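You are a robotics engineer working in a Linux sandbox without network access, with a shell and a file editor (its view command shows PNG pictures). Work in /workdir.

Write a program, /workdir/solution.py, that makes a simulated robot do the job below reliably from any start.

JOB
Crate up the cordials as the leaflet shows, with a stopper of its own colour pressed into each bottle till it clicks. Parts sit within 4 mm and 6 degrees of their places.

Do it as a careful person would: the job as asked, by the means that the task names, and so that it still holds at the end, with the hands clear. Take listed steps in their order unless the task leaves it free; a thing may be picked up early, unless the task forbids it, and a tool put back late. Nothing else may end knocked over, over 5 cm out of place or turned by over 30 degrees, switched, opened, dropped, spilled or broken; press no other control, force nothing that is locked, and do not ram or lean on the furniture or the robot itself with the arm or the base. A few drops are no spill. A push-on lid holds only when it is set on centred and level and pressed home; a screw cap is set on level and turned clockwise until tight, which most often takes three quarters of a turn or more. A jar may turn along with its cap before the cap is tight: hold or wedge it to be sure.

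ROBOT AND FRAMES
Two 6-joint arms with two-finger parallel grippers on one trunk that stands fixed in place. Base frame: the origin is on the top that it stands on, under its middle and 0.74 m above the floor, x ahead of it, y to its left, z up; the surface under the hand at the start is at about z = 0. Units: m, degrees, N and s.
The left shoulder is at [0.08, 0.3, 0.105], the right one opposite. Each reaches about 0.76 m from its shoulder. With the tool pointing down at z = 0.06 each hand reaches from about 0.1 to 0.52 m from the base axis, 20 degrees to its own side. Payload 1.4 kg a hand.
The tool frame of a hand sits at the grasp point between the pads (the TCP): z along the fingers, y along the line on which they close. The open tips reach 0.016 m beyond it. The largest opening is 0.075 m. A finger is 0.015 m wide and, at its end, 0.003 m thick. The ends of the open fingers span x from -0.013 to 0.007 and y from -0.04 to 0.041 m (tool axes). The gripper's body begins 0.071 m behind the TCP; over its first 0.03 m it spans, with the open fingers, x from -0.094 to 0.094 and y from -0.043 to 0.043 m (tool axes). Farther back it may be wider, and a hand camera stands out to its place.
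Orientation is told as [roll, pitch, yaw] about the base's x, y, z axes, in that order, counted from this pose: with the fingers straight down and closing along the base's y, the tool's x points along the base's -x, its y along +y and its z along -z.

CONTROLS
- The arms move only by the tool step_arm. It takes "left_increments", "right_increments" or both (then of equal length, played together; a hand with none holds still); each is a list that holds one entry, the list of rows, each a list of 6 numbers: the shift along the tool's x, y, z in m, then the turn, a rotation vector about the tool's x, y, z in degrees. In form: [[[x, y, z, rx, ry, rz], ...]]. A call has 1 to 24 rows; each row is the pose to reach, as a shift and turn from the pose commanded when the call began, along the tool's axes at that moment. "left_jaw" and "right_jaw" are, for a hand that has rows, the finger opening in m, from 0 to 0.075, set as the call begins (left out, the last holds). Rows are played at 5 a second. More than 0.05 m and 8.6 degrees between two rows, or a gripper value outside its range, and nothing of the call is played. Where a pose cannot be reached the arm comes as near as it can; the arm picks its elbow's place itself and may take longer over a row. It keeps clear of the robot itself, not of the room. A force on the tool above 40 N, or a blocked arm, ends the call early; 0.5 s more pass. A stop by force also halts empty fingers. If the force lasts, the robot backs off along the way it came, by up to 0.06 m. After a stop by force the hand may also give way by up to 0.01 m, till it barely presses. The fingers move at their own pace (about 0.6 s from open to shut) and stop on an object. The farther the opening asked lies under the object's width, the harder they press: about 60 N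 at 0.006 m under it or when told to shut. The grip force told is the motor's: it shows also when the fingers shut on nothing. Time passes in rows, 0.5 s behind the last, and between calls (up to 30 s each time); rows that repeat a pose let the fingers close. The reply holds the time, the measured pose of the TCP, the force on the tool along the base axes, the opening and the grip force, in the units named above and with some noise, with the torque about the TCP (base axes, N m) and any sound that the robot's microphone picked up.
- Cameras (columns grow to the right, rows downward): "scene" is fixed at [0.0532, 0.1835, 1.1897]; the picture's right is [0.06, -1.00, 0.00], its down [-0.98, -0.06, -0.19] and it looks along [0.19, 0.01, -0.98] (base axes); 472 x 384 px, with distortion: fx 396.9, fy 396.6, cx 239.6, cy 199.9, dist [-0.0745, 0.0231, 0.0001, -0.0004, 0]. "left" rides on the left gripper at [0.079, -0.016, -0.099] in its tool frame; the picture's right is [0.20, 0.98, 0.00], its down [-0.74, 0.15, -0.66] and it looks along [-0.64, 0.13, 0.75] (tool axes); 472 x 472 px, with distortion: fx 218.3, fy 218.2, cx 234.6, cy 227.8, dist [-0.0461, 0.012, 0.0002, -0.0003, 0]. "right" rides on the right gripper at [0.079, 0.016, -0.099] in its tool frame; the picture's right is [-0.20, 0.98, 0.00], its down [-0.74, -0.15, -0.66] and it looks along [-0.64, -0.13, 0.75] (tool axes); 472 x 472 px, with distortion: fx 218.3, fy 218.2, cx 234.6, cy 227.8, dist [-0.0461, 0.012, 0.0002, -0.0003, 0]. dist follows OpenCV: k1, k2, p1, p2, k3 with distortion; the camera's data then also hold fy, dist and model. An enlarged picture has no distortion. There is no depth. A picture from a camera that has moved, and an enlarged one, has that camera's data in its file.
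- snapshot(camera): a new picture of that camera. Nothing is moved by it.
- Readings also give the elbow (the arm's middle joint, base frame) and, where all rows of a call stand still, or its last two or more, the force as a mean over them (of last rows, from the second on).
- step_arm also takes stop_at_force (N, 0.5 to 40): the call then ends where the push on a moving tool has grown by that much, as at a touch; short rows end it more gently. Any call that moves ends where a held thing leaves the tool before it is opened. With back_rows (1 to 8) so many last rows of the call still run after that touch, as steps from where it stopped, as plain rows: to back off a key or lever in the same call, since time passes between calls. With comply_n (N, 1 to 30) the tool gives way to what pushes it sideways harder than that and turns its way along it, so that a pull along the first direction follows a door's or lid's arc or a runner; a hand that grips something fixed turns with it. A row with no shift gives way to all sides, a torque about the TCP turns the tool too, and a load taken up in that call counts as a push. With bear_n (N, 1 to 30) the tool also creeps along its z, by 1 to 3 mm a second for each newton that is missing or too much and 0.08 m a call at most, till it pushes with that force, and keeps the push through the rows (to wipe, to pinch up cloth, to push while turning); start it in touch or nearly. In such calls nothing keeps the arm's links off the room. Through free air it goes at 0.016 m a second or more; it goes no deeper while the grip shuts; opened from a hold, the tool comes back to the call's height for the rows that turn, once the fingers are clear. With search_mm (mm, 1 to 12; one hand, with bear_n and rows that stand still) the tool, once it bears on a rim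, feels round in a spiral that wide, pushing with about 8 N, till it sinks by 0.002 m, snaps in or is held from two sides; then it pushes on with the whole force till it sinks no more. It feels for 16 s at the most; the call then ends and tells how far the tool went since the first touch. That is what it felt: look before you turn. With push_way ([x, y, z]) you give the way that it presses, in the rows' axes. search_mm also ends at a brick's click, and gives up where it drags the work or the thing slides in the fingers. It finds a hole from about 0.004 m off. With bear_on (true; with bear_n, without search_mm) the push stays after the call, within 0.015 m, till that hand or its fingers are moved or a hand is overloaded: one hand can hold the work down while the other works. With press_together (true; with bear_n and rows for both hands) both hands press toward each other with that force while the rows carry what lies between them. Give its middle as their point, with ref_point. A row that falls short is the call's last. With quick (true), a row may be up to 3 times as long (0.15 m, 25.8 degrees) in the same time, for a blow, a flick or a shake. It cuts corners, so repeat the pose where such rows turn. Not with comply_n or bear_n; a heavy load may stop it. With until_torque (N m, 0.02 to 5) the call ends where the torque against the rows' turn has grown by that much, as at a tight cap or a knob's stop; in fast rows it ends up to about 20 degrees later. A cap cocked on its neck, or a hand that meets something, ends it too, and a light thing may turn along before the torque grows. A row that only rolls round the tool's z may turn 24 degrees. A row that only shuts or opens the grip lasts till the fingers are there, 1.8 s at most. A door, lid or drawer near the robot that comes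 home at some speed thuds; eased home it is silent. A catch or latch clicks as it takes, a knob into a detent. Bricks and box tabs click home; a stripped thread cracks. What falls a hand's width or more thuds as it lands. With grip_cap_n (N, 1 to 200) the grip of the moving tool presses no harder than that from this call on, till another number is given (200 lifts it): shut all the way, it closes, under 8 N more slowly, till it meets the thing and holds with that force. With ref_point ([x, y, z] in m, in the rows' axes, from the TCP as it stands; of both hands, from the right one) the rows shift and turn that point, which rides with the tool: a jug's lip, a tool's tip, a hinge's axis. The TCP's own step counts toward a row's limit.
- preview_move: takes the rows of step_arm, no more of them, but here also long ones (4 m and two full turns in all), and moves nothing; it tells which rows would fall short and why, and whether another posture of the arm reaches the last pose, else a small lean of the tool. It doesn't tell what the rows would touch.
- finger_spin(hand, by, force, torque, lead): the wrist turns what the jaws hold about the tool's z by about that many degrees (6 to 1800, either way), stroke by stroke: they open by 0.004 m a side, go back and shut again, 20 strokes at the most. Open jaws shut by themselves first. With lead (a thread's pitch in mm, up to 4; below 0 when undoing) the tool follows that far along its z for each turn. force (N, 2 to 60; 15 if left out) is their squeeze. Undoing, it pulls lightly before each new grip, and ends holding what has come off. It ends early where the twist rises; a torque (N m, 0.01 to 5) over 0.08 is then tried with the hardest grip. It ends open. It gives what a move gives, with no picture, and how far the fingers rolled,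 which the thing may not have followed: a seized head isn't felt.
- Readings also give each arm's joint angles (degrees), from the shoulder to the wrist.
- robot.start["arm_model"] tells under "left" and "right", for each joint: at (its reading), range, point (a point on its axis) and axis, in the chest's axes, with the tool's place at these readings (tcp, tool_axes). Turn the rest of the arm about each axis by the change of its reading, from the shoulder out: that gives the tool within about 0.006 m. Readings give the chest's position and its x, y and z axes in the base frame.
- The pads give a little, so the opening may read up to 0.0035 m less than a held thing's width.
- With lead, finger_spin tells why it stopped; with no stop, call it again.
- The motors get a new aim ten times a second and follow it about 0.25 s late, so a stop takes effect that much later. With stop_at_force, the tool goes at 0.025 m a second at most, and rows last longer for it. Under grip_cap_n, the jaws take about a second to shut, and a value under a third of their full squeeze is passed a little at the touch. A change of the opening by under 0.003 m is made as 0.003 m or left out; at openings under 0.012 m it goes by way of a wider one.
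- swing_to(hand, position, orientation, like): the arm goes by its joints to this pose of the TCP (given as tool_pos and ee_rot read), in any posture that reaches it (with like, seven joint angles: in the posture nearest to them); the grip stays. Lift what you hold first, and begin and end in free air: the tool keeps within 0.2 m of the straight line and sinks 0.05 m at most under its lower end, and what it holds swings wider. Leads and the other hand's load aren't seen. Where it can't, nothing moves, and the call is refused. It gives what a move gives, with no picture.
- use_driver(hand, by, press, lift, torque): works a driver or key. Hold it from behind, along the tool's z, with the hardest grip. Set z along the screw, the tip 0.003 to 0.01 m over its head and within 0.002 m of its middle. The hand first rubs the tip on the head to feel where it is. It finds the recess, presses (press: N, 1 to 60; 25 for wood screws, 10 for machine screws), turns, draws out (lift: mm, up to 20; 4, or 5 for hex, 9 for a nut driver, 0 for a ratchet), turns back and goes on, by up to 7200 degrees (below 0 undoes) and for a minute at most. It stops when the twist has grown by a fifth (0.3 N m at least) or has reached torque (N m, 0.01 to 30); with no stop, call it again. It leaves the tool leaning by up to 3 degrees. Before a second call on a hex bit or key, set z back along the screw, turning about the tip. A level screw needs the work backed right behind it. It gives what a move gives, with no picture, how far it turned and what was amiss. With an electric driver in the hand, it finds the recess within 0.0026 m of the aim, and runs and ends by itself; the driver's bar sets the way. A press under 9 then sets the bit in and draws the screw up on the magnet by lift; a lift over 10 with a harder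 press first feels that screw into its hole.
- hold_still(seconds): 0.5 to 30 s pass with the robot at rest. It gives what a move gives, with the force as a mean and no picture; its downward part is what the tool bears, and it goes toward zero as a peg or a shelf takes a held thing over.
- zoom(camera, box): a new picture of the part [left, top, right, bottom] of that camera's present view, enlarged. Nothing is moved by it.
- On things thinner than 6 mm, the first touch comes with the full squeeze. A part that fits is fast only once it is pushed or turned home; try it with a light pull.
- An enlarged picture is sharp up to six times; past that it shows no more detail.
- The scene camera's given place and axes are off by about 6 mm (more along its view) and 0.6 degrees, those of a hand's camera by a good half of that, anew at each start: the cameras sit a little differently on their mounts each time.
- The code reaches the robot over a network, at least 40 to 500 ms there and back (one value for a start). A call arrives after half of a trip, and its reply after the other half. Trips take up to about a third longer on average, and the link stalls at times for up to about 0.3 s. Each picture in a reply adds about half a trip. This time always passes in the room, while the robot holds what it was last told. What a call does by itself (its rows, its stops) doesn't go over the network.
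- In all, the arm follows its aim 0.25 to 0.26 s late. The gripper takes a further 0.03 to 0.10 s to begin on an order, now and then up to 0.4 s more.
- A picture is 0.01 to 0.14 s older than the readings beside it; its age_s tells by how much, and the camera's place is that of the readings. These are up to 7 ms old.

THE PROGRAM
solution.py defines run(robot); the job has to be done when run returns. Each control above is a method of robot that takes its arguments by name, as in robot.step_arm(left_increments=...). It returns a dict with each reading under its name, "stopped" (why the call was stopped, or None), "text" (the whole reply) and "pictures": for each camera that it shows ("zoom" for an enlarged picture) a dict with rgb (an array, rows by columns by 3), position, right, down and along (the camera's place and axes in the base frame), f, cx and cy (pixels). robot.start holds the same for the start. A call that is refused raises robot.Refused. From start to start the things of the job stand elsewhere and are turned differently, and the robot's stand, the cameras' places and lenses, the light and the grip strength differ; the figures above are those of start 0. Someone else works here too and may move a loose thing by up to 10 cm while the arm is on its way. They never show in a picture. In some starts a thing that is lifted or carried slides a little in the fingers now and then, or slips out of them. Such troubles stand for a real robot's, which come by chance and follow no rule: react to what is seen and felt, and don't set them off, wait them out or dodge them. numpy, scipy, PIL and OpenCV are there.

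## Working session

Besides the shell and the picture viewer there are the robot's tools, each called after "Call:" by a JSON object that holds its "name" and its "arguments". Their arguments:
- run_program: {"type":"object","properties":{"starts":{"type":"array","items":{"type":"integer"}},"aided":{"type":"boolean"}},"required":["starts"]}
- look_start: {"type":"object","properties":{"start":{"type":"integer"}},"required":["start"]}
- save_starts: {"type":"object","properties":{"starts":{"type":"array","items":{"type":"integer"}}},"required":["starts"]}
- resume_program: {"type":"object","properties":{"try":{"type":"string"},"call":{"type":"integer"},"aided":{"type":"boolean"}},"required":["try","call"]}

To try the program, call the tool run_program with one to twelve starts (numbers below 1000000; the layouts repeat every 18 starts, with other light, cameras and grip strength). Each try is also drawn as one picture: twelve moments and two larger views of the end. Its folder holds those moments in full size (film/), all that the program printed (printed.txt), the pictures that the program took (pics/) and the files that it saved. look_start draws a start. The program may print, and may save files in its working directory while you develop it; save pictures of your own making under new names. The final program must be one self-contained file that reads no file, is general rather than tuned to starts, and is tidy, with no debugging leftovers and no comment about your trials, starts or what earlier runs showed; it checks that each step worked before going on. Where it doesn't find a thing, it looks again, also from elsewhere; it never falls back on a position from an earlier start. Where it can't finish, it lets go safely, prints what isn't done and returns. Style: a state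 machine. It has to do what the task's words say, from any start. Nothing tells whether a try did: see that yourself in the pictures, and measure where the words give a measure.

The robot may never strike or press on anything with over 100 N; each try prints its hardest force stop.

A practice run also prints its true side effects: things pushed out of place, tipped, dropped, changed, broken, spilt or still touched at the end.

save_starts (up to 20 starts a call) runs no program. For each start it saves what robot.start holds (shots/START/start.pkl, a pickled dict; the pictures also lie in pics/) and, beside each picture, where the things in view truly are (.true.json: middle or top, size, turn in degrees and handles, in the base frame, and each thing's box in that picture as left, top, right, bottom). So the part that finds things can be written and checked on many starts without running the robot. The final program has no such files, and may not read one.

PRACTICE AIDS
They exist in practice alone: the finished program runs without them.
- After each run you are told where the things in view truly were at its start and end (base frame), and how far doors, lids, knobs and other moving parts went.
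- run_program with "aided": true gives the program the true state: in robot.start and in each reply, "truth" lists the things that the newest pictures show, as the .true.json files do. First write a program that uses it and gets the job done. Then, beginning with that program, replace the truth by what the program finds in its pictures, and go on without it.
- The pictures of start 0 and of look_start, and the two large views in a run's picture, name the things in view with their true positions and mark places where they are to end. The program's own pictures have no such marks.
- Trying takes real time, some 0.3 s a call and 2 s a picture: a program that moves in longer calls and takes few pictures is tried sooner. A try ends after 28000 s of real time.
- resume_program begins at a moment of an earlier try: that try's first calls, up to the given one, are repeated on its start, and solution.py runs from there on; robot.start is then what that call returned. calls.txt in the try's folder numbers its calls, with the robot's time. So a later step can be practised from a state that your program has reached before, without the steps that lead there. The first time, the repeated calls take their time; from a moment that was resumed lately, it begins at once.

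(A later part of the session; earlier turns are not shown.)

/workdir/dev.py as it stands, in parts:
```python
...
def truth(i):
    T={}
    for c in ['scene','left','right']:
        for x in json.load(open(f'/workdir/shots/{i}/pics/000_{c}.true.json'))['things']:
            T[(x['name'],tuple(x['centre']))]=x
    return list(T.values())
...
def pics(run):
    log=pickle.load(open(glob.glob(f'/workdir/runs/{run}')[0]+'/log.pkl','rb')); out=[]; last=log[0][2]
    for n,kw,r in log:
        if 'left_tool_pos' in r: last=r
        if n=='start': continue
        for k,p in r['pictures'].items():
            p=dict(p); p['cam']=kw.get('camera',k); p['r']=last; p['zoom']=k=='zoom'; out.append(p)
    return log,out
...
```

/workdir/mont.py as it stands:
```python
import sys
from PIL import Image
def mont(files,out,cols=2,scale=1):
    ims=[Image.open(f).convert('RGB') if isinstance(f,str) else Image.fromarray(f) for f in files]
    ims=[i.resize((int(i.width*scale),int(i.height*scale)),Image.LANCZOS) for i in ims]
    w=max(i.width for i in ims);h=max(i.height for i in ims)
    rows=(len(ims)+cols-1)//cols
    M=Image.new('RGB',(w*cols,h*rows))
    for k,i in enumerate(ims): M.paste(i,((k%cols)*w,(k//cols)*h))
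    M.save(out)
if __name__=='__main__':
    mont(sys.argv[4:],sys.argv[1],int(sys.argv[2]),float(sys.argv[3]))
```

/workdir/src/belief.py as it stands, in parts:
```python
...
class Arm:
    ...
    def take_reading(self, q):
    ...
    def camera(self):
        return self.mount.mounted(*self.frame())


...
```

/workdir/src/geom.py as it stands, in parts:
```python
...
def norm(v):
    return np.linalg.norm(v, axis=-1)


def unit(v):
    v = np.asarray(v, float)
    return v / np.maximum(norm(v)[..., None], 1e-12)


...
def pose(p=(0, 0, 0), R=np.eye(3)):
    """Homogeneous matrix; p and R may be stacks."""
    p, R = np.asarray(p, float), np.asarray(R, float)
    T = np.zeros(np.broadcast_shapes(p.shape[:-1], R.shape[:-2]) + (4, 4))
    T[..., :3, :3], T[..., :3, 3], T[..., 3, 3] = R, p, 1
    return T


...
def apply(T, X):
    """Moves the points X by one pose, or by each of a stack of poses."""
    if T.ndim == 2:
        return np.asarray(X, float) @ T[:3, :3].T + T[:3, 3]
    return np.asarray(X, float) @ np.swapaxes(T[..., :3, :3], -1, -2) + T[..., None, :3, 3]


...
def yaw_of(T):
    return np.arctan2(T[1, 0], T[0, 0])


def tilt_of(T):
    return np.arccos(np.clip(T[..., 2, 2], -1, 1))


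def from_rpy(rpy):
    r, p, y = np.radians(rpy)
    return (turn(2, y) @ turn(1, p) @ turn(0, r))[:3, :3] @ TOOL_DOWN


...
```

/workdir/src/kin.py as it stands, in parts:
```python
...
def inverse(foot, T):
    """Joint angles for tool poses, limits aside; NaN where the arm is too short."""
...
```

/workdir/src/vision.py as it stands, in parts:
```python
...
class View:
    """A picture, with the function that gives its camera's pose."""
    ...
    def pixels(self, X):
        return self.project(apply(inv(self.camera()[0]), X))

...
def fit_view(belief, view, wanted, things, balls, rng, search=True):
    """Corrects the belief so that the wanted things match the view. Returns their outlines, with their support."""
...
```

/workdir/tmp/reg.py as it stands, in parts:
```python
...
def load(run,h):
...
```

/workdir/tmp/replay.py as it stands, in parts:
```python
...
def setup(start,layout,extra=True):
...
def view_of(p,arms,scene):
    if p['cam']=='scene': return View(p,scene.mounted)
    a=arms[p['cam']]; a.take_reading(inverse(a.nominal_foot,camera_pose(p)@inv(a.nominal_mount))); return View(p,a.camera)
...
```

View /workdir/tmp/a.png

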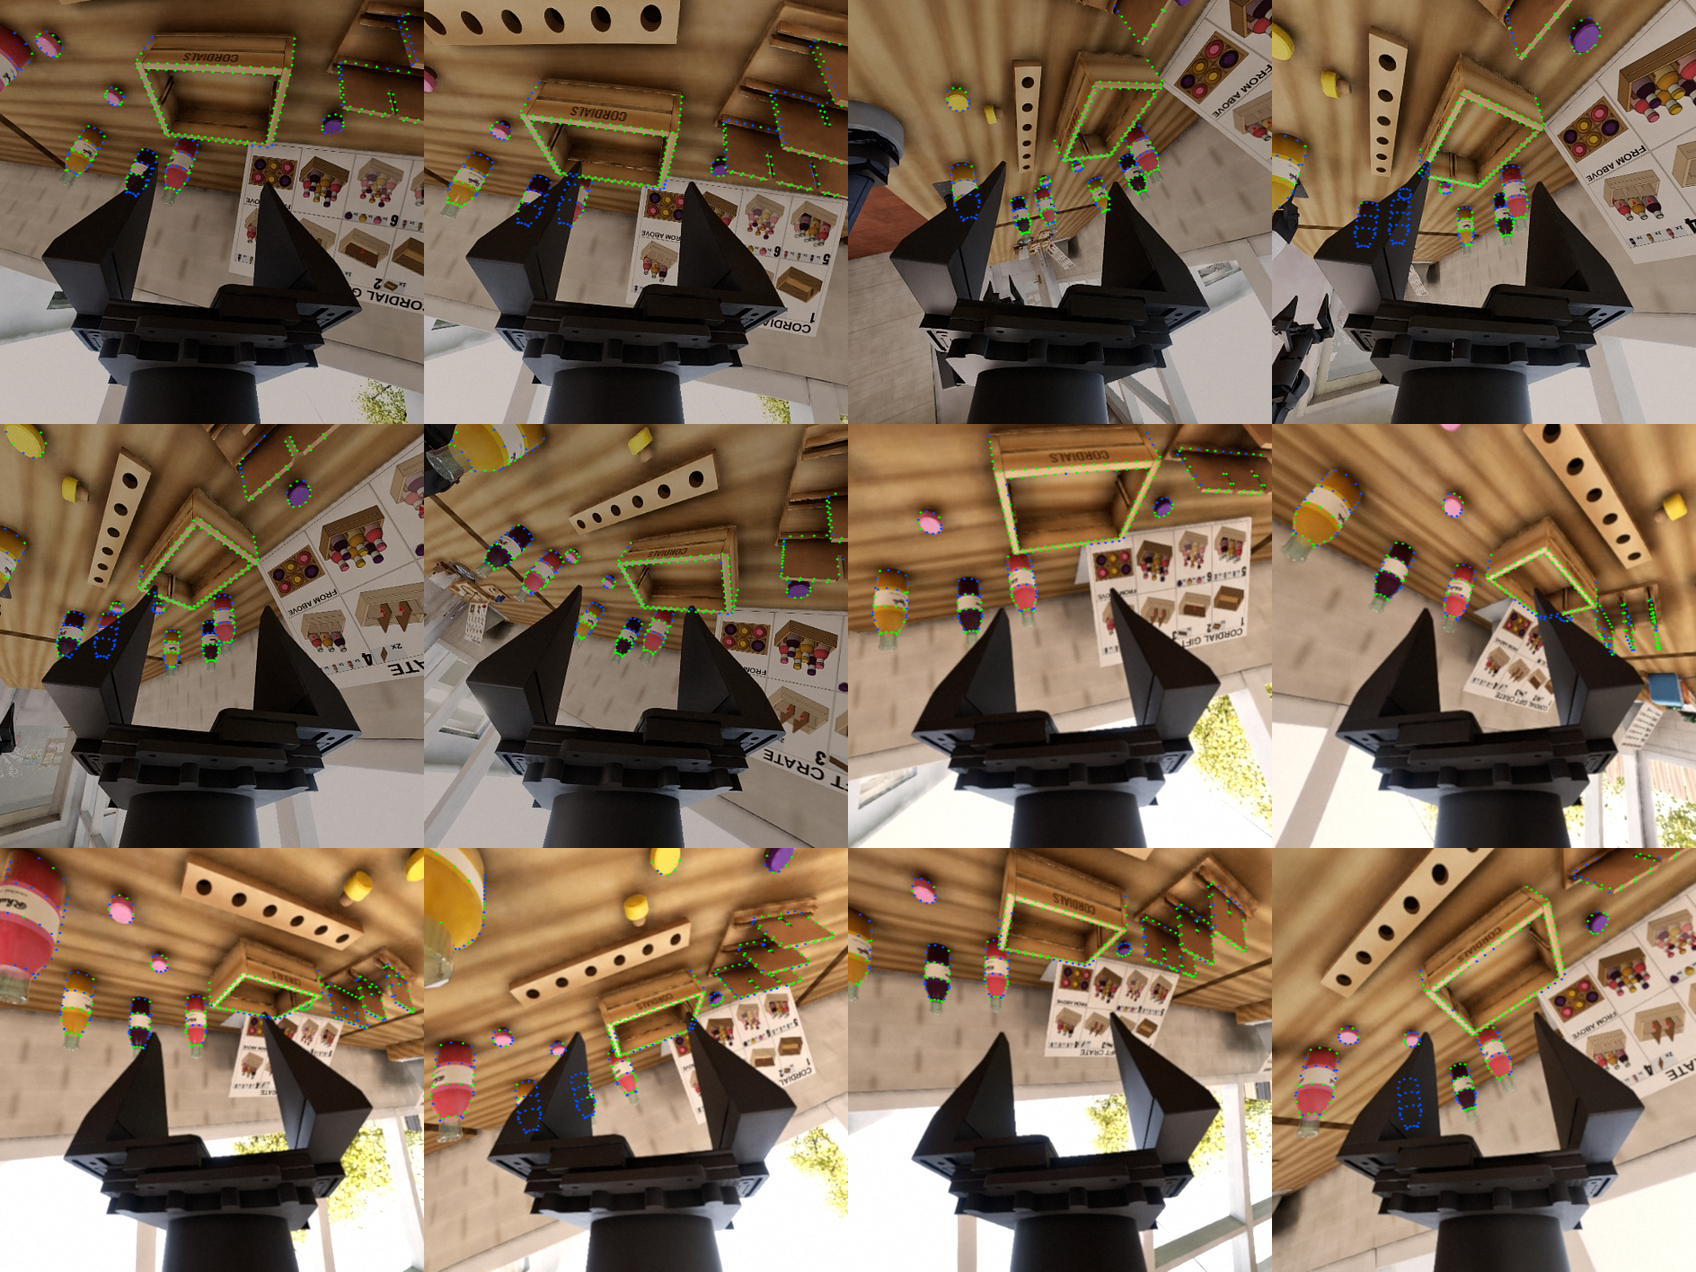

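```bash
cd /workdir && cat > tmp/meas.py <<'EOF'
sys=__import__('sys');sys.path.insert(0,'tmp')
from replay import *
import copy
log,P=pics('004_start3');B,arms,scene,things=setup(log[0][2],3);rng=np.random.default_rng(0)
wood=[t for t in things if t.flavour is None]
for p in P: fit_view(B,view_of(p,arms,scene),wood,things,nob,rng)
pickle.dump((B,arms,scene,things),open('tmp/cal3.pkl','wb'))
for t in things: print(t.name,t.pose[:3,3],yaw_of(t.pose)/DEG,tilt_of(t.pose)/DEG)
EOF
./py tmp/meas.py; cat >> dev.py <<'EOF'
def ortho(view,O,U,V,ur,vr,res=1e-4,grid=.005):
    us=np.arange(ur[0],ur[1],res);vs=np.arange(vr[1],vr[0],-res)
    X=np.array(O)+us[None,:,None]*np.array(U)+vs[:,None,None]*np.array(V)
    uv=view.pixels(X.reshape(-1,3)).reshape(len(vs),len(us),2).astype(np.float32)
    im=cv2.remap(view.rgb,uv,None,cv2.INTER_CUBIC); im=np.clip(im*1.25,0,255).astype(np.uint8); ov=im.copy()
    for u in np.arange(np.ceil(ur[0]/grid),ur[1]/grid)*grid:
        x=int(round((u-ur[0])/res));cv2.line(ov,(x,0),(x,len(vs)),(0,255,255),1);cv2.putText(im,'%d'%round(u*1e3),(x+1,10),0,.35,(0,255,255))
    for v in np.arange(np.ceil(vr[0]/grid),vr[1]/grid)*grid:
        y=int(round((vr[1]-v)/res));cv2.line(ov,(0,y),(len(us),y),(0,255,255),1);cv2.putText(im,'%d'%round(v*1e3),(0,y-1),0,.35,(0,255,255))
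    return cv2.addWeighted(im,.7,ov,.3,0)
EOF
cat > tmp/m2.py <<'EOF'
sys=__import__('sys');sys.path.insert(0,'tmp')
from replay import *
B,arms,scene,things=pickle.load(open('tmp/cal3.pkl','rb'));rng=np.random.default_rng(0)
wood=[t for t in things if t.flavour is None]
log,P=pics('005_start3');V=[]
for p in P:
    v=view_of(p,arms,scene);o=fit_view(B,v,wood,things,nob,rng);C=v.camera()[0].copy();v.camera=(lambda C=C:(C,None));V.append(v)
    print(len(V)-1,' '.join('%s%d:%.2f'%(x.thing.name[0]+x.thing.kind[0],len(x.edge),x.support) for x in o))
b=min((t for t in things if t.kind=='bottle'),key=lambda t:norm(t.pose[:2,3]-[.111,-.151]));O=b.pose[:3,3]
ims=[]
d=unit((V[12].camera()[0][:3,3]-O)*[1,1,0]);U=np.cross(UP,d)
ims.append(ortho(V[12],O,U,UP,(-.035,.035),(-.01,.175),2e-4))
ims.append(ortho(V[12],O+d*.026,U,UP,(-.035,.035),(-.01,.175),2e-4))
ims.append(ortho(V[13],O,U,UP,(-.035,.035),(.085,.175),1e-4))
ims.append(ortho(V[14],O+d*.026,U,UP,(-.025,.025),(-.01,.08),1e-4))
mont(ims,'tmp/a.png',4,1)
W=Image=None
import numpy
h=max(i.shape[0] for i in ims);cv2.imwrite('tmp/a.png',np.concatenate([np.pad(i,((0,h-i.shape[0]),(0,0),(0,0))) for i in ims],1)[...,::-1])
L=[t for t in things if t.kind=='long divider'][0];T=L.pose;cr=things[0].pose;ims=[]
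s=np.sign(apply(inv(T),V[4].camera()[0][:3,3])[1])
for k,xr in((4,(-.05,.05)),):
    x=apply(inv(T),[0.375,0.233,0.08])[0]
    ims.append(ortho(V[k],apply(T,[0,s*.002,0]),T[:3,0],T[:3,2],(x-.02,x+.02),(.035,.09),.7e-4))
e=np.sign(apply(inv(cr),[0.398,-0.068,0.045])[0])
ims.append(ortho(V[6],apply(cr,[e*.0865,0,0]),cr[:3,1],UP,(-.02,.02),(-.002,.078),1e-4))
ims.append(ortho(V[6],apply(cr,[e*.0805,0,0]),cr[:3,1],UP,(-.02,.02),(-.002,.078),1e-4))
h=max(i.shape[0] for i in ims);cv2.imwrite('tmp/b.png',np.concatenate([np.pad(i,((0,h-i.shape[0]),(0,0),(0,0))) for i in ims],1)[...,::-1])
print(apply(inv(cr),V[6].camera()[0][:3,3]),V[12].camera()[0][:3,3]-O)
pickle.dump([v.camera()[0] for v in V],open('tmp/C005.pkl','wb'))
EOF
./py tmp/m2.py
```

```text
crate [ 0.4002  0.0175 -0.0001] -92.54454146745245 0.19657931548971228
long divider [0.3792 0.263  0.0119] -98.65492419511496 0.7903283635737005
short divider [0.2801 0.2784 0.0122] -98.59633189042442 0.7364023402865911
short divider [0.3296 0.2709 0.0121] -98.58401901049831 0.7179085655804068
plum bottle [ 0.246 -0.396  0.   ] 153.0 0.0
apple bottle [ 0.548 -0.347  0.   ] -73.0 0.0
rhubarb bottle [ 0.334 -0.351  0.   ] -154.0 0.0
rhubarb bottle [ 0.561 -0.081  0.   ] -121.0 0.0
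apple bottle [ 0.111 -0.151  0.   ] 9.0 0.0
plum bottle [ 0.621 -0.218  0.   ] 95.0 0.0
plum stopper [0.186 0.221 0.   ] -78.0 0.0
rhubarb stopper [ 0.424 -0.195  0.   ] -91.0 0.0
rhubarb stopper [ 0.331 -0.257  0.   ] 17.000000000000004 0.0
apple stopper [0.151 0.053 0.   ] -19.0 0.0
plum stopper [0.459 0.205 0.   ] 99.0 0.0
0 cc53:0.82 ll54:0.60 ss82:0.62 ss34:0.85
1 ll52:0.68 ss190:0.59 ss82:0.85
2 cc58:0.81 ll100:0.65 ss90:0.63
3 ll179:0.77 ss140:0.58
4 ll137:0.44
5 cc130:0.74
6 cc92:0.55
7 cc52:0.88
8 cc81:0.63
9 
10 
11 
12 
13 
14 
15 
16 
17 cc33:0.88 ll61:0.83 ss18:0.90 ss51:0.81
18 cc32:0.88 ll61:0.82 ss18:0.94 ss52:0.79
19 cc32:0.85 ll61:0.84 ss18:0.93 ss52:0.80
20 cc32:0.85 ll61:0.86 ss18:0.93 ss51:0.81
[-0.0938 -0.0246  0.2155] [0.0175 0.1929 0.1744]
```

View /workdir/tmp/a.png

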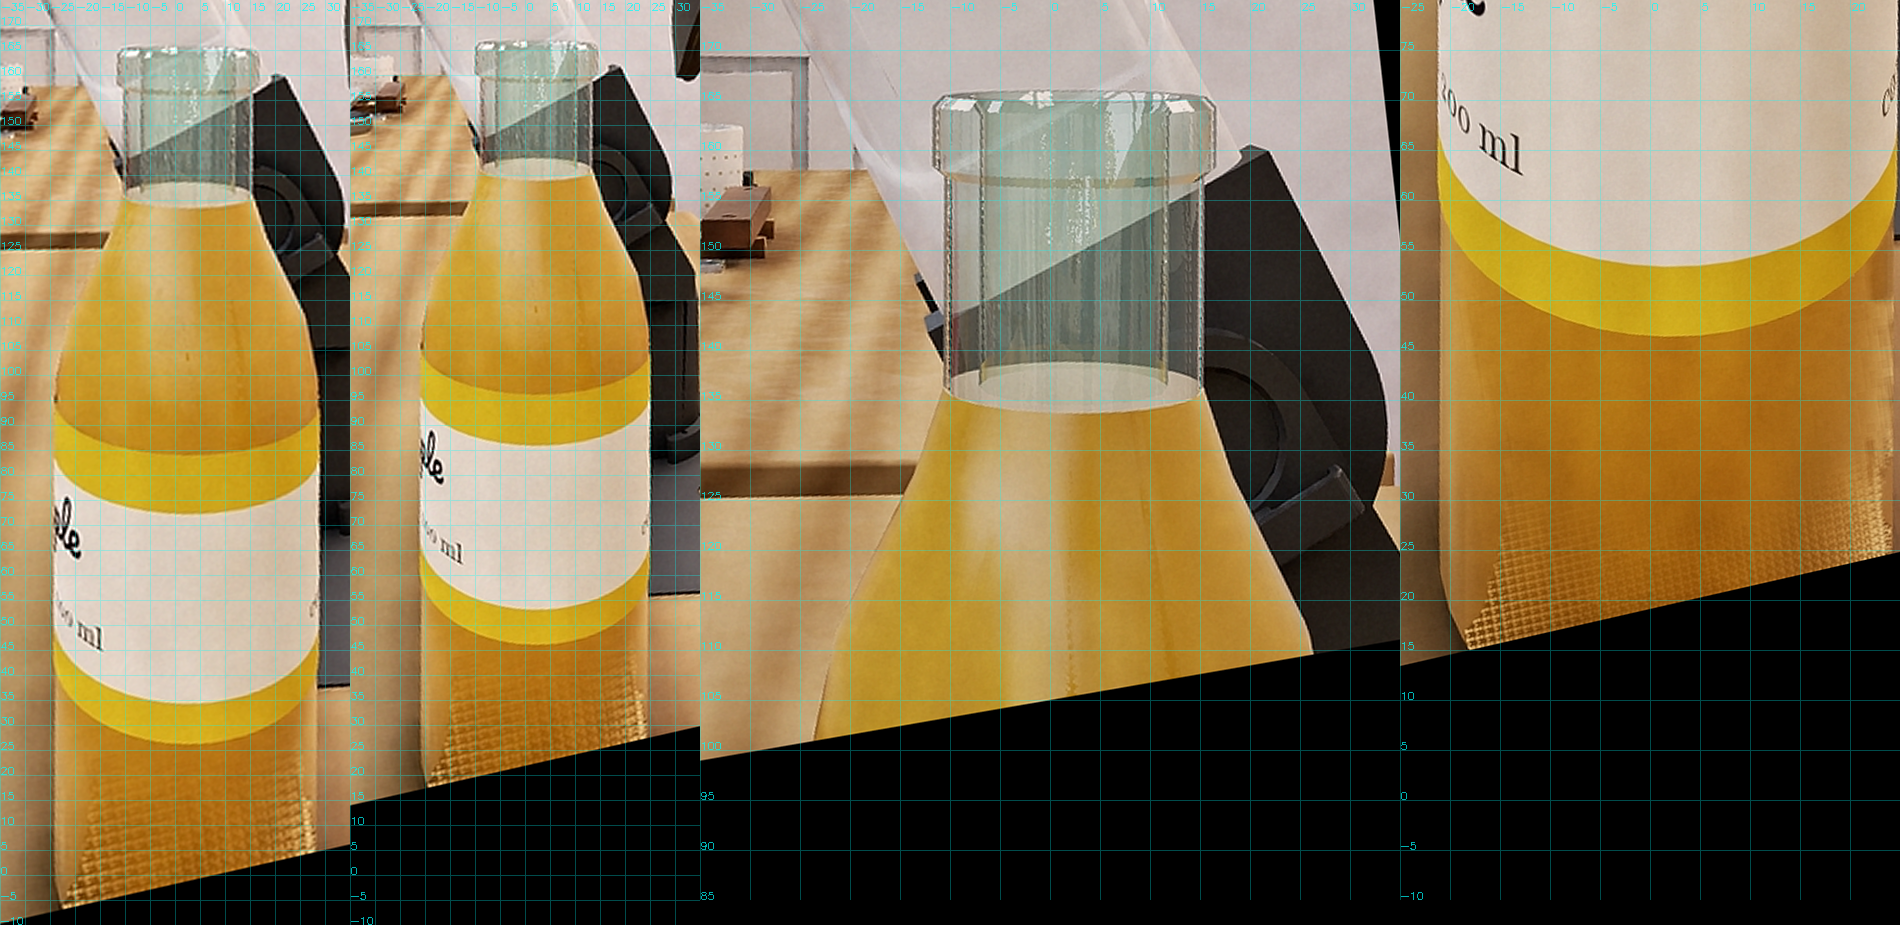

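View /workdir/tmp/b.png

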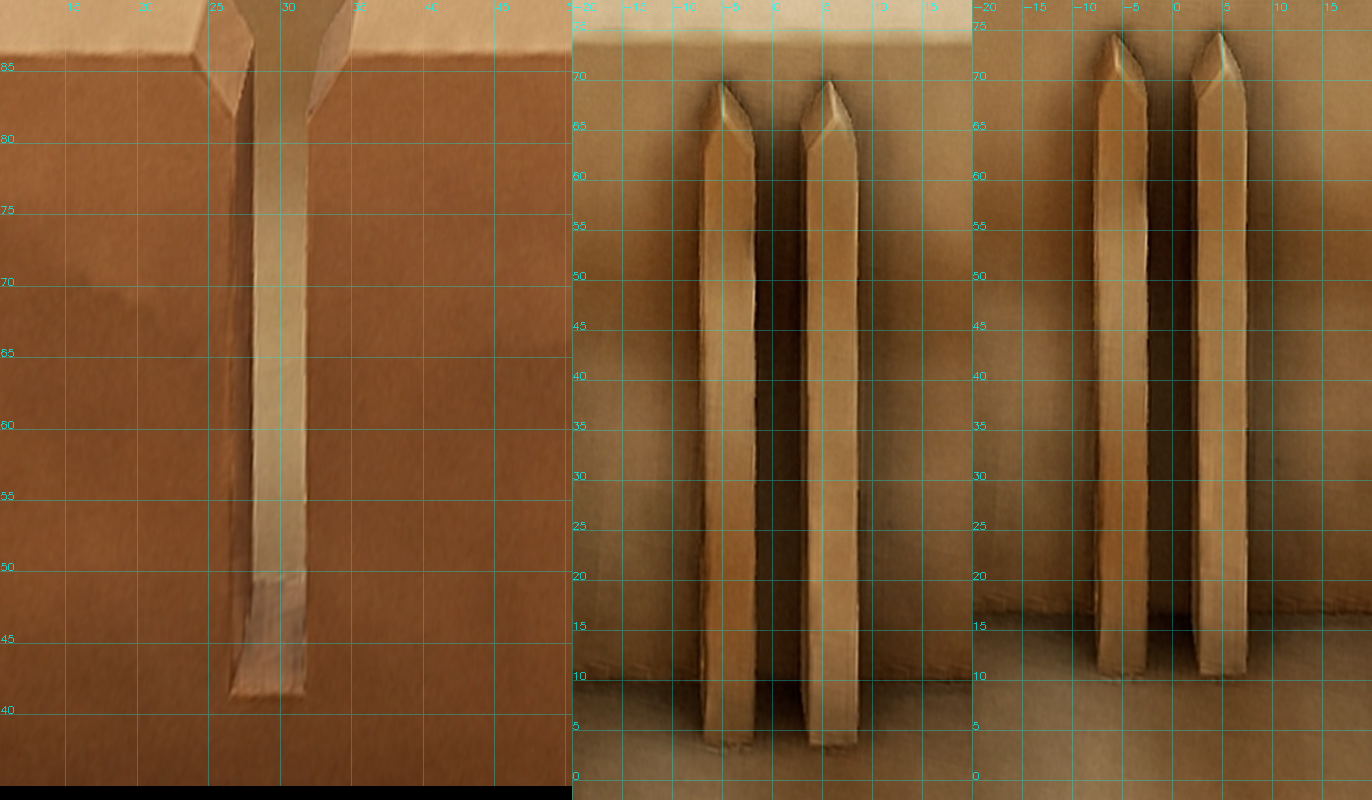

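```bash
cd /workdir && cat >> dev.py <<'EOF'
def row(ims,out):
    h=max(i.shape[0] for i in ims);im=np.concatenate([np.pad(i,((0,h-i.shape[0]),(0,0),(0,0))) for i in ims],1)
    if out: cv2.imwrite(out,im[...,::-1])
    return im
def col(ims,out):
    w=max(i.shape[1] for i in ims);im=np.concatenate([np.pad(i,((0,0),(0,w-i.shape[1]),(0,0))) for i in ims],0)
    if out: cv2.imwrite(out,im[...,::-1])
    return im
EOF
cat > tmp/m3.py <<'EOF'
sys=__import__('sys');sys.path.insert(0,'tmp')
from replay import *
B,arms,scene,things=pickle.load(open('tmp/cal3.pkl','rb'));rng=np.random.default_rng(0)
log,P=pics('005_start3');Cs=pickle.load(open('tmp/C005.pkl','rb'));V=[View(p,(lambda C=C:(C,None))) for p,C in zip(P,Cs)]
print([x for x in truth(3) if x['tilt']>10],Cs[9][:3,3])
X,Y=np.eye(3)[:2]
O=np.array([.203,.017,.015]);d=unit(Cs[9][:3,3]-O);y=[x for x in truth(3) if x['tilt']>10][0]['yaw']*DEG
a=ortho(V[9],O,X,Y,(-.022,.022),(-.022,.022),.8e-4)
O=np.array([.151,.053,0]);d=unit((Cs[10][:3,3]-O)*[1,1,0]);U=np.cross(UP,d)
b=ortho(V[10],O+[0,0,.029],U,-d,(-.022,.022),(-.03,.022),.8e-4)
c=ortho(V[10],O+d*.015,U,UP,(-.022,.022),(0,.05),.8e-4)
r1=row([a,b,c],None)
T=things[3].pose
r2=row([ortho(V[k],apply(T,[0,0,dz]),T[:3,0],T[:3,1],(-.11,.11),(-.09,.09),4e-4,.01) for k,dz in((0,0),(0,.014),(2,0))],None)
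col([r1,r2],'tmp/a.png')
# gripper
log,P=pics('004_start21');B,arms,scene,things=setup(log[0][2],3);wood=[t for t in things if t.flavour is None]
for p in P: fit_view(B,view_of(p,arms,scene),wood,things,nob,rng)
pickle.dump((B,arms,scene,things),open('tmp/cal21.pkl','wb'))
log,P=pics('006_start21');ims=[];a=arms['left']
for k,u,o in((2,0,.0375),(3,0,.0375),(6,0,.015),(0,1,0),(4,1,0),(4,1,-.09)):
    p=P[k];v=view_of(p,arms,scene);r=p['r'];a.take_reading(inverse(a.nominal_foot,pose(r['left_tool_pos'],from_rpy(r['left_ee_rot']))))
    T=a.pose;e=apply(inv(T),v.camera()[0][:3,3]);print(e)
    O=apply(T,[0,o*np.sign(e[1]),0] if u==0 else [o,0,0])
    ims.append(ortho(v,O,T[:3,u],T[:3,2],(-.12,.11) if u==0 else (-.09,.09),(-.2,.03),4e-4,.01))
col([row(ims[:3],None),row(ims[3:],None)],'tmp/b.png')
EOF
./py tmp/m3.py
```

```text
[{'name': 'yellow stopper', 'centre': [0.203, 0.017, 0.015], 'size': [0.03, 0.03, 0.029], 'yaw': 98.0, 'tilt': 90, 'foot_top_z': [-0.003, 0.032]}] [0.1798 0.1819 0.1562]
[-0.2242  0.7065 -0.399 ]
[ 0.2144 -0.7077 -0.4078]
[-0.2286  0.7059 -0.3974]
[-0.7038 -0.2238 -0.3858]
[-0.7109 -0.2235 -0.3922]
[-0.7109 -0.2235 -0.3922]
```

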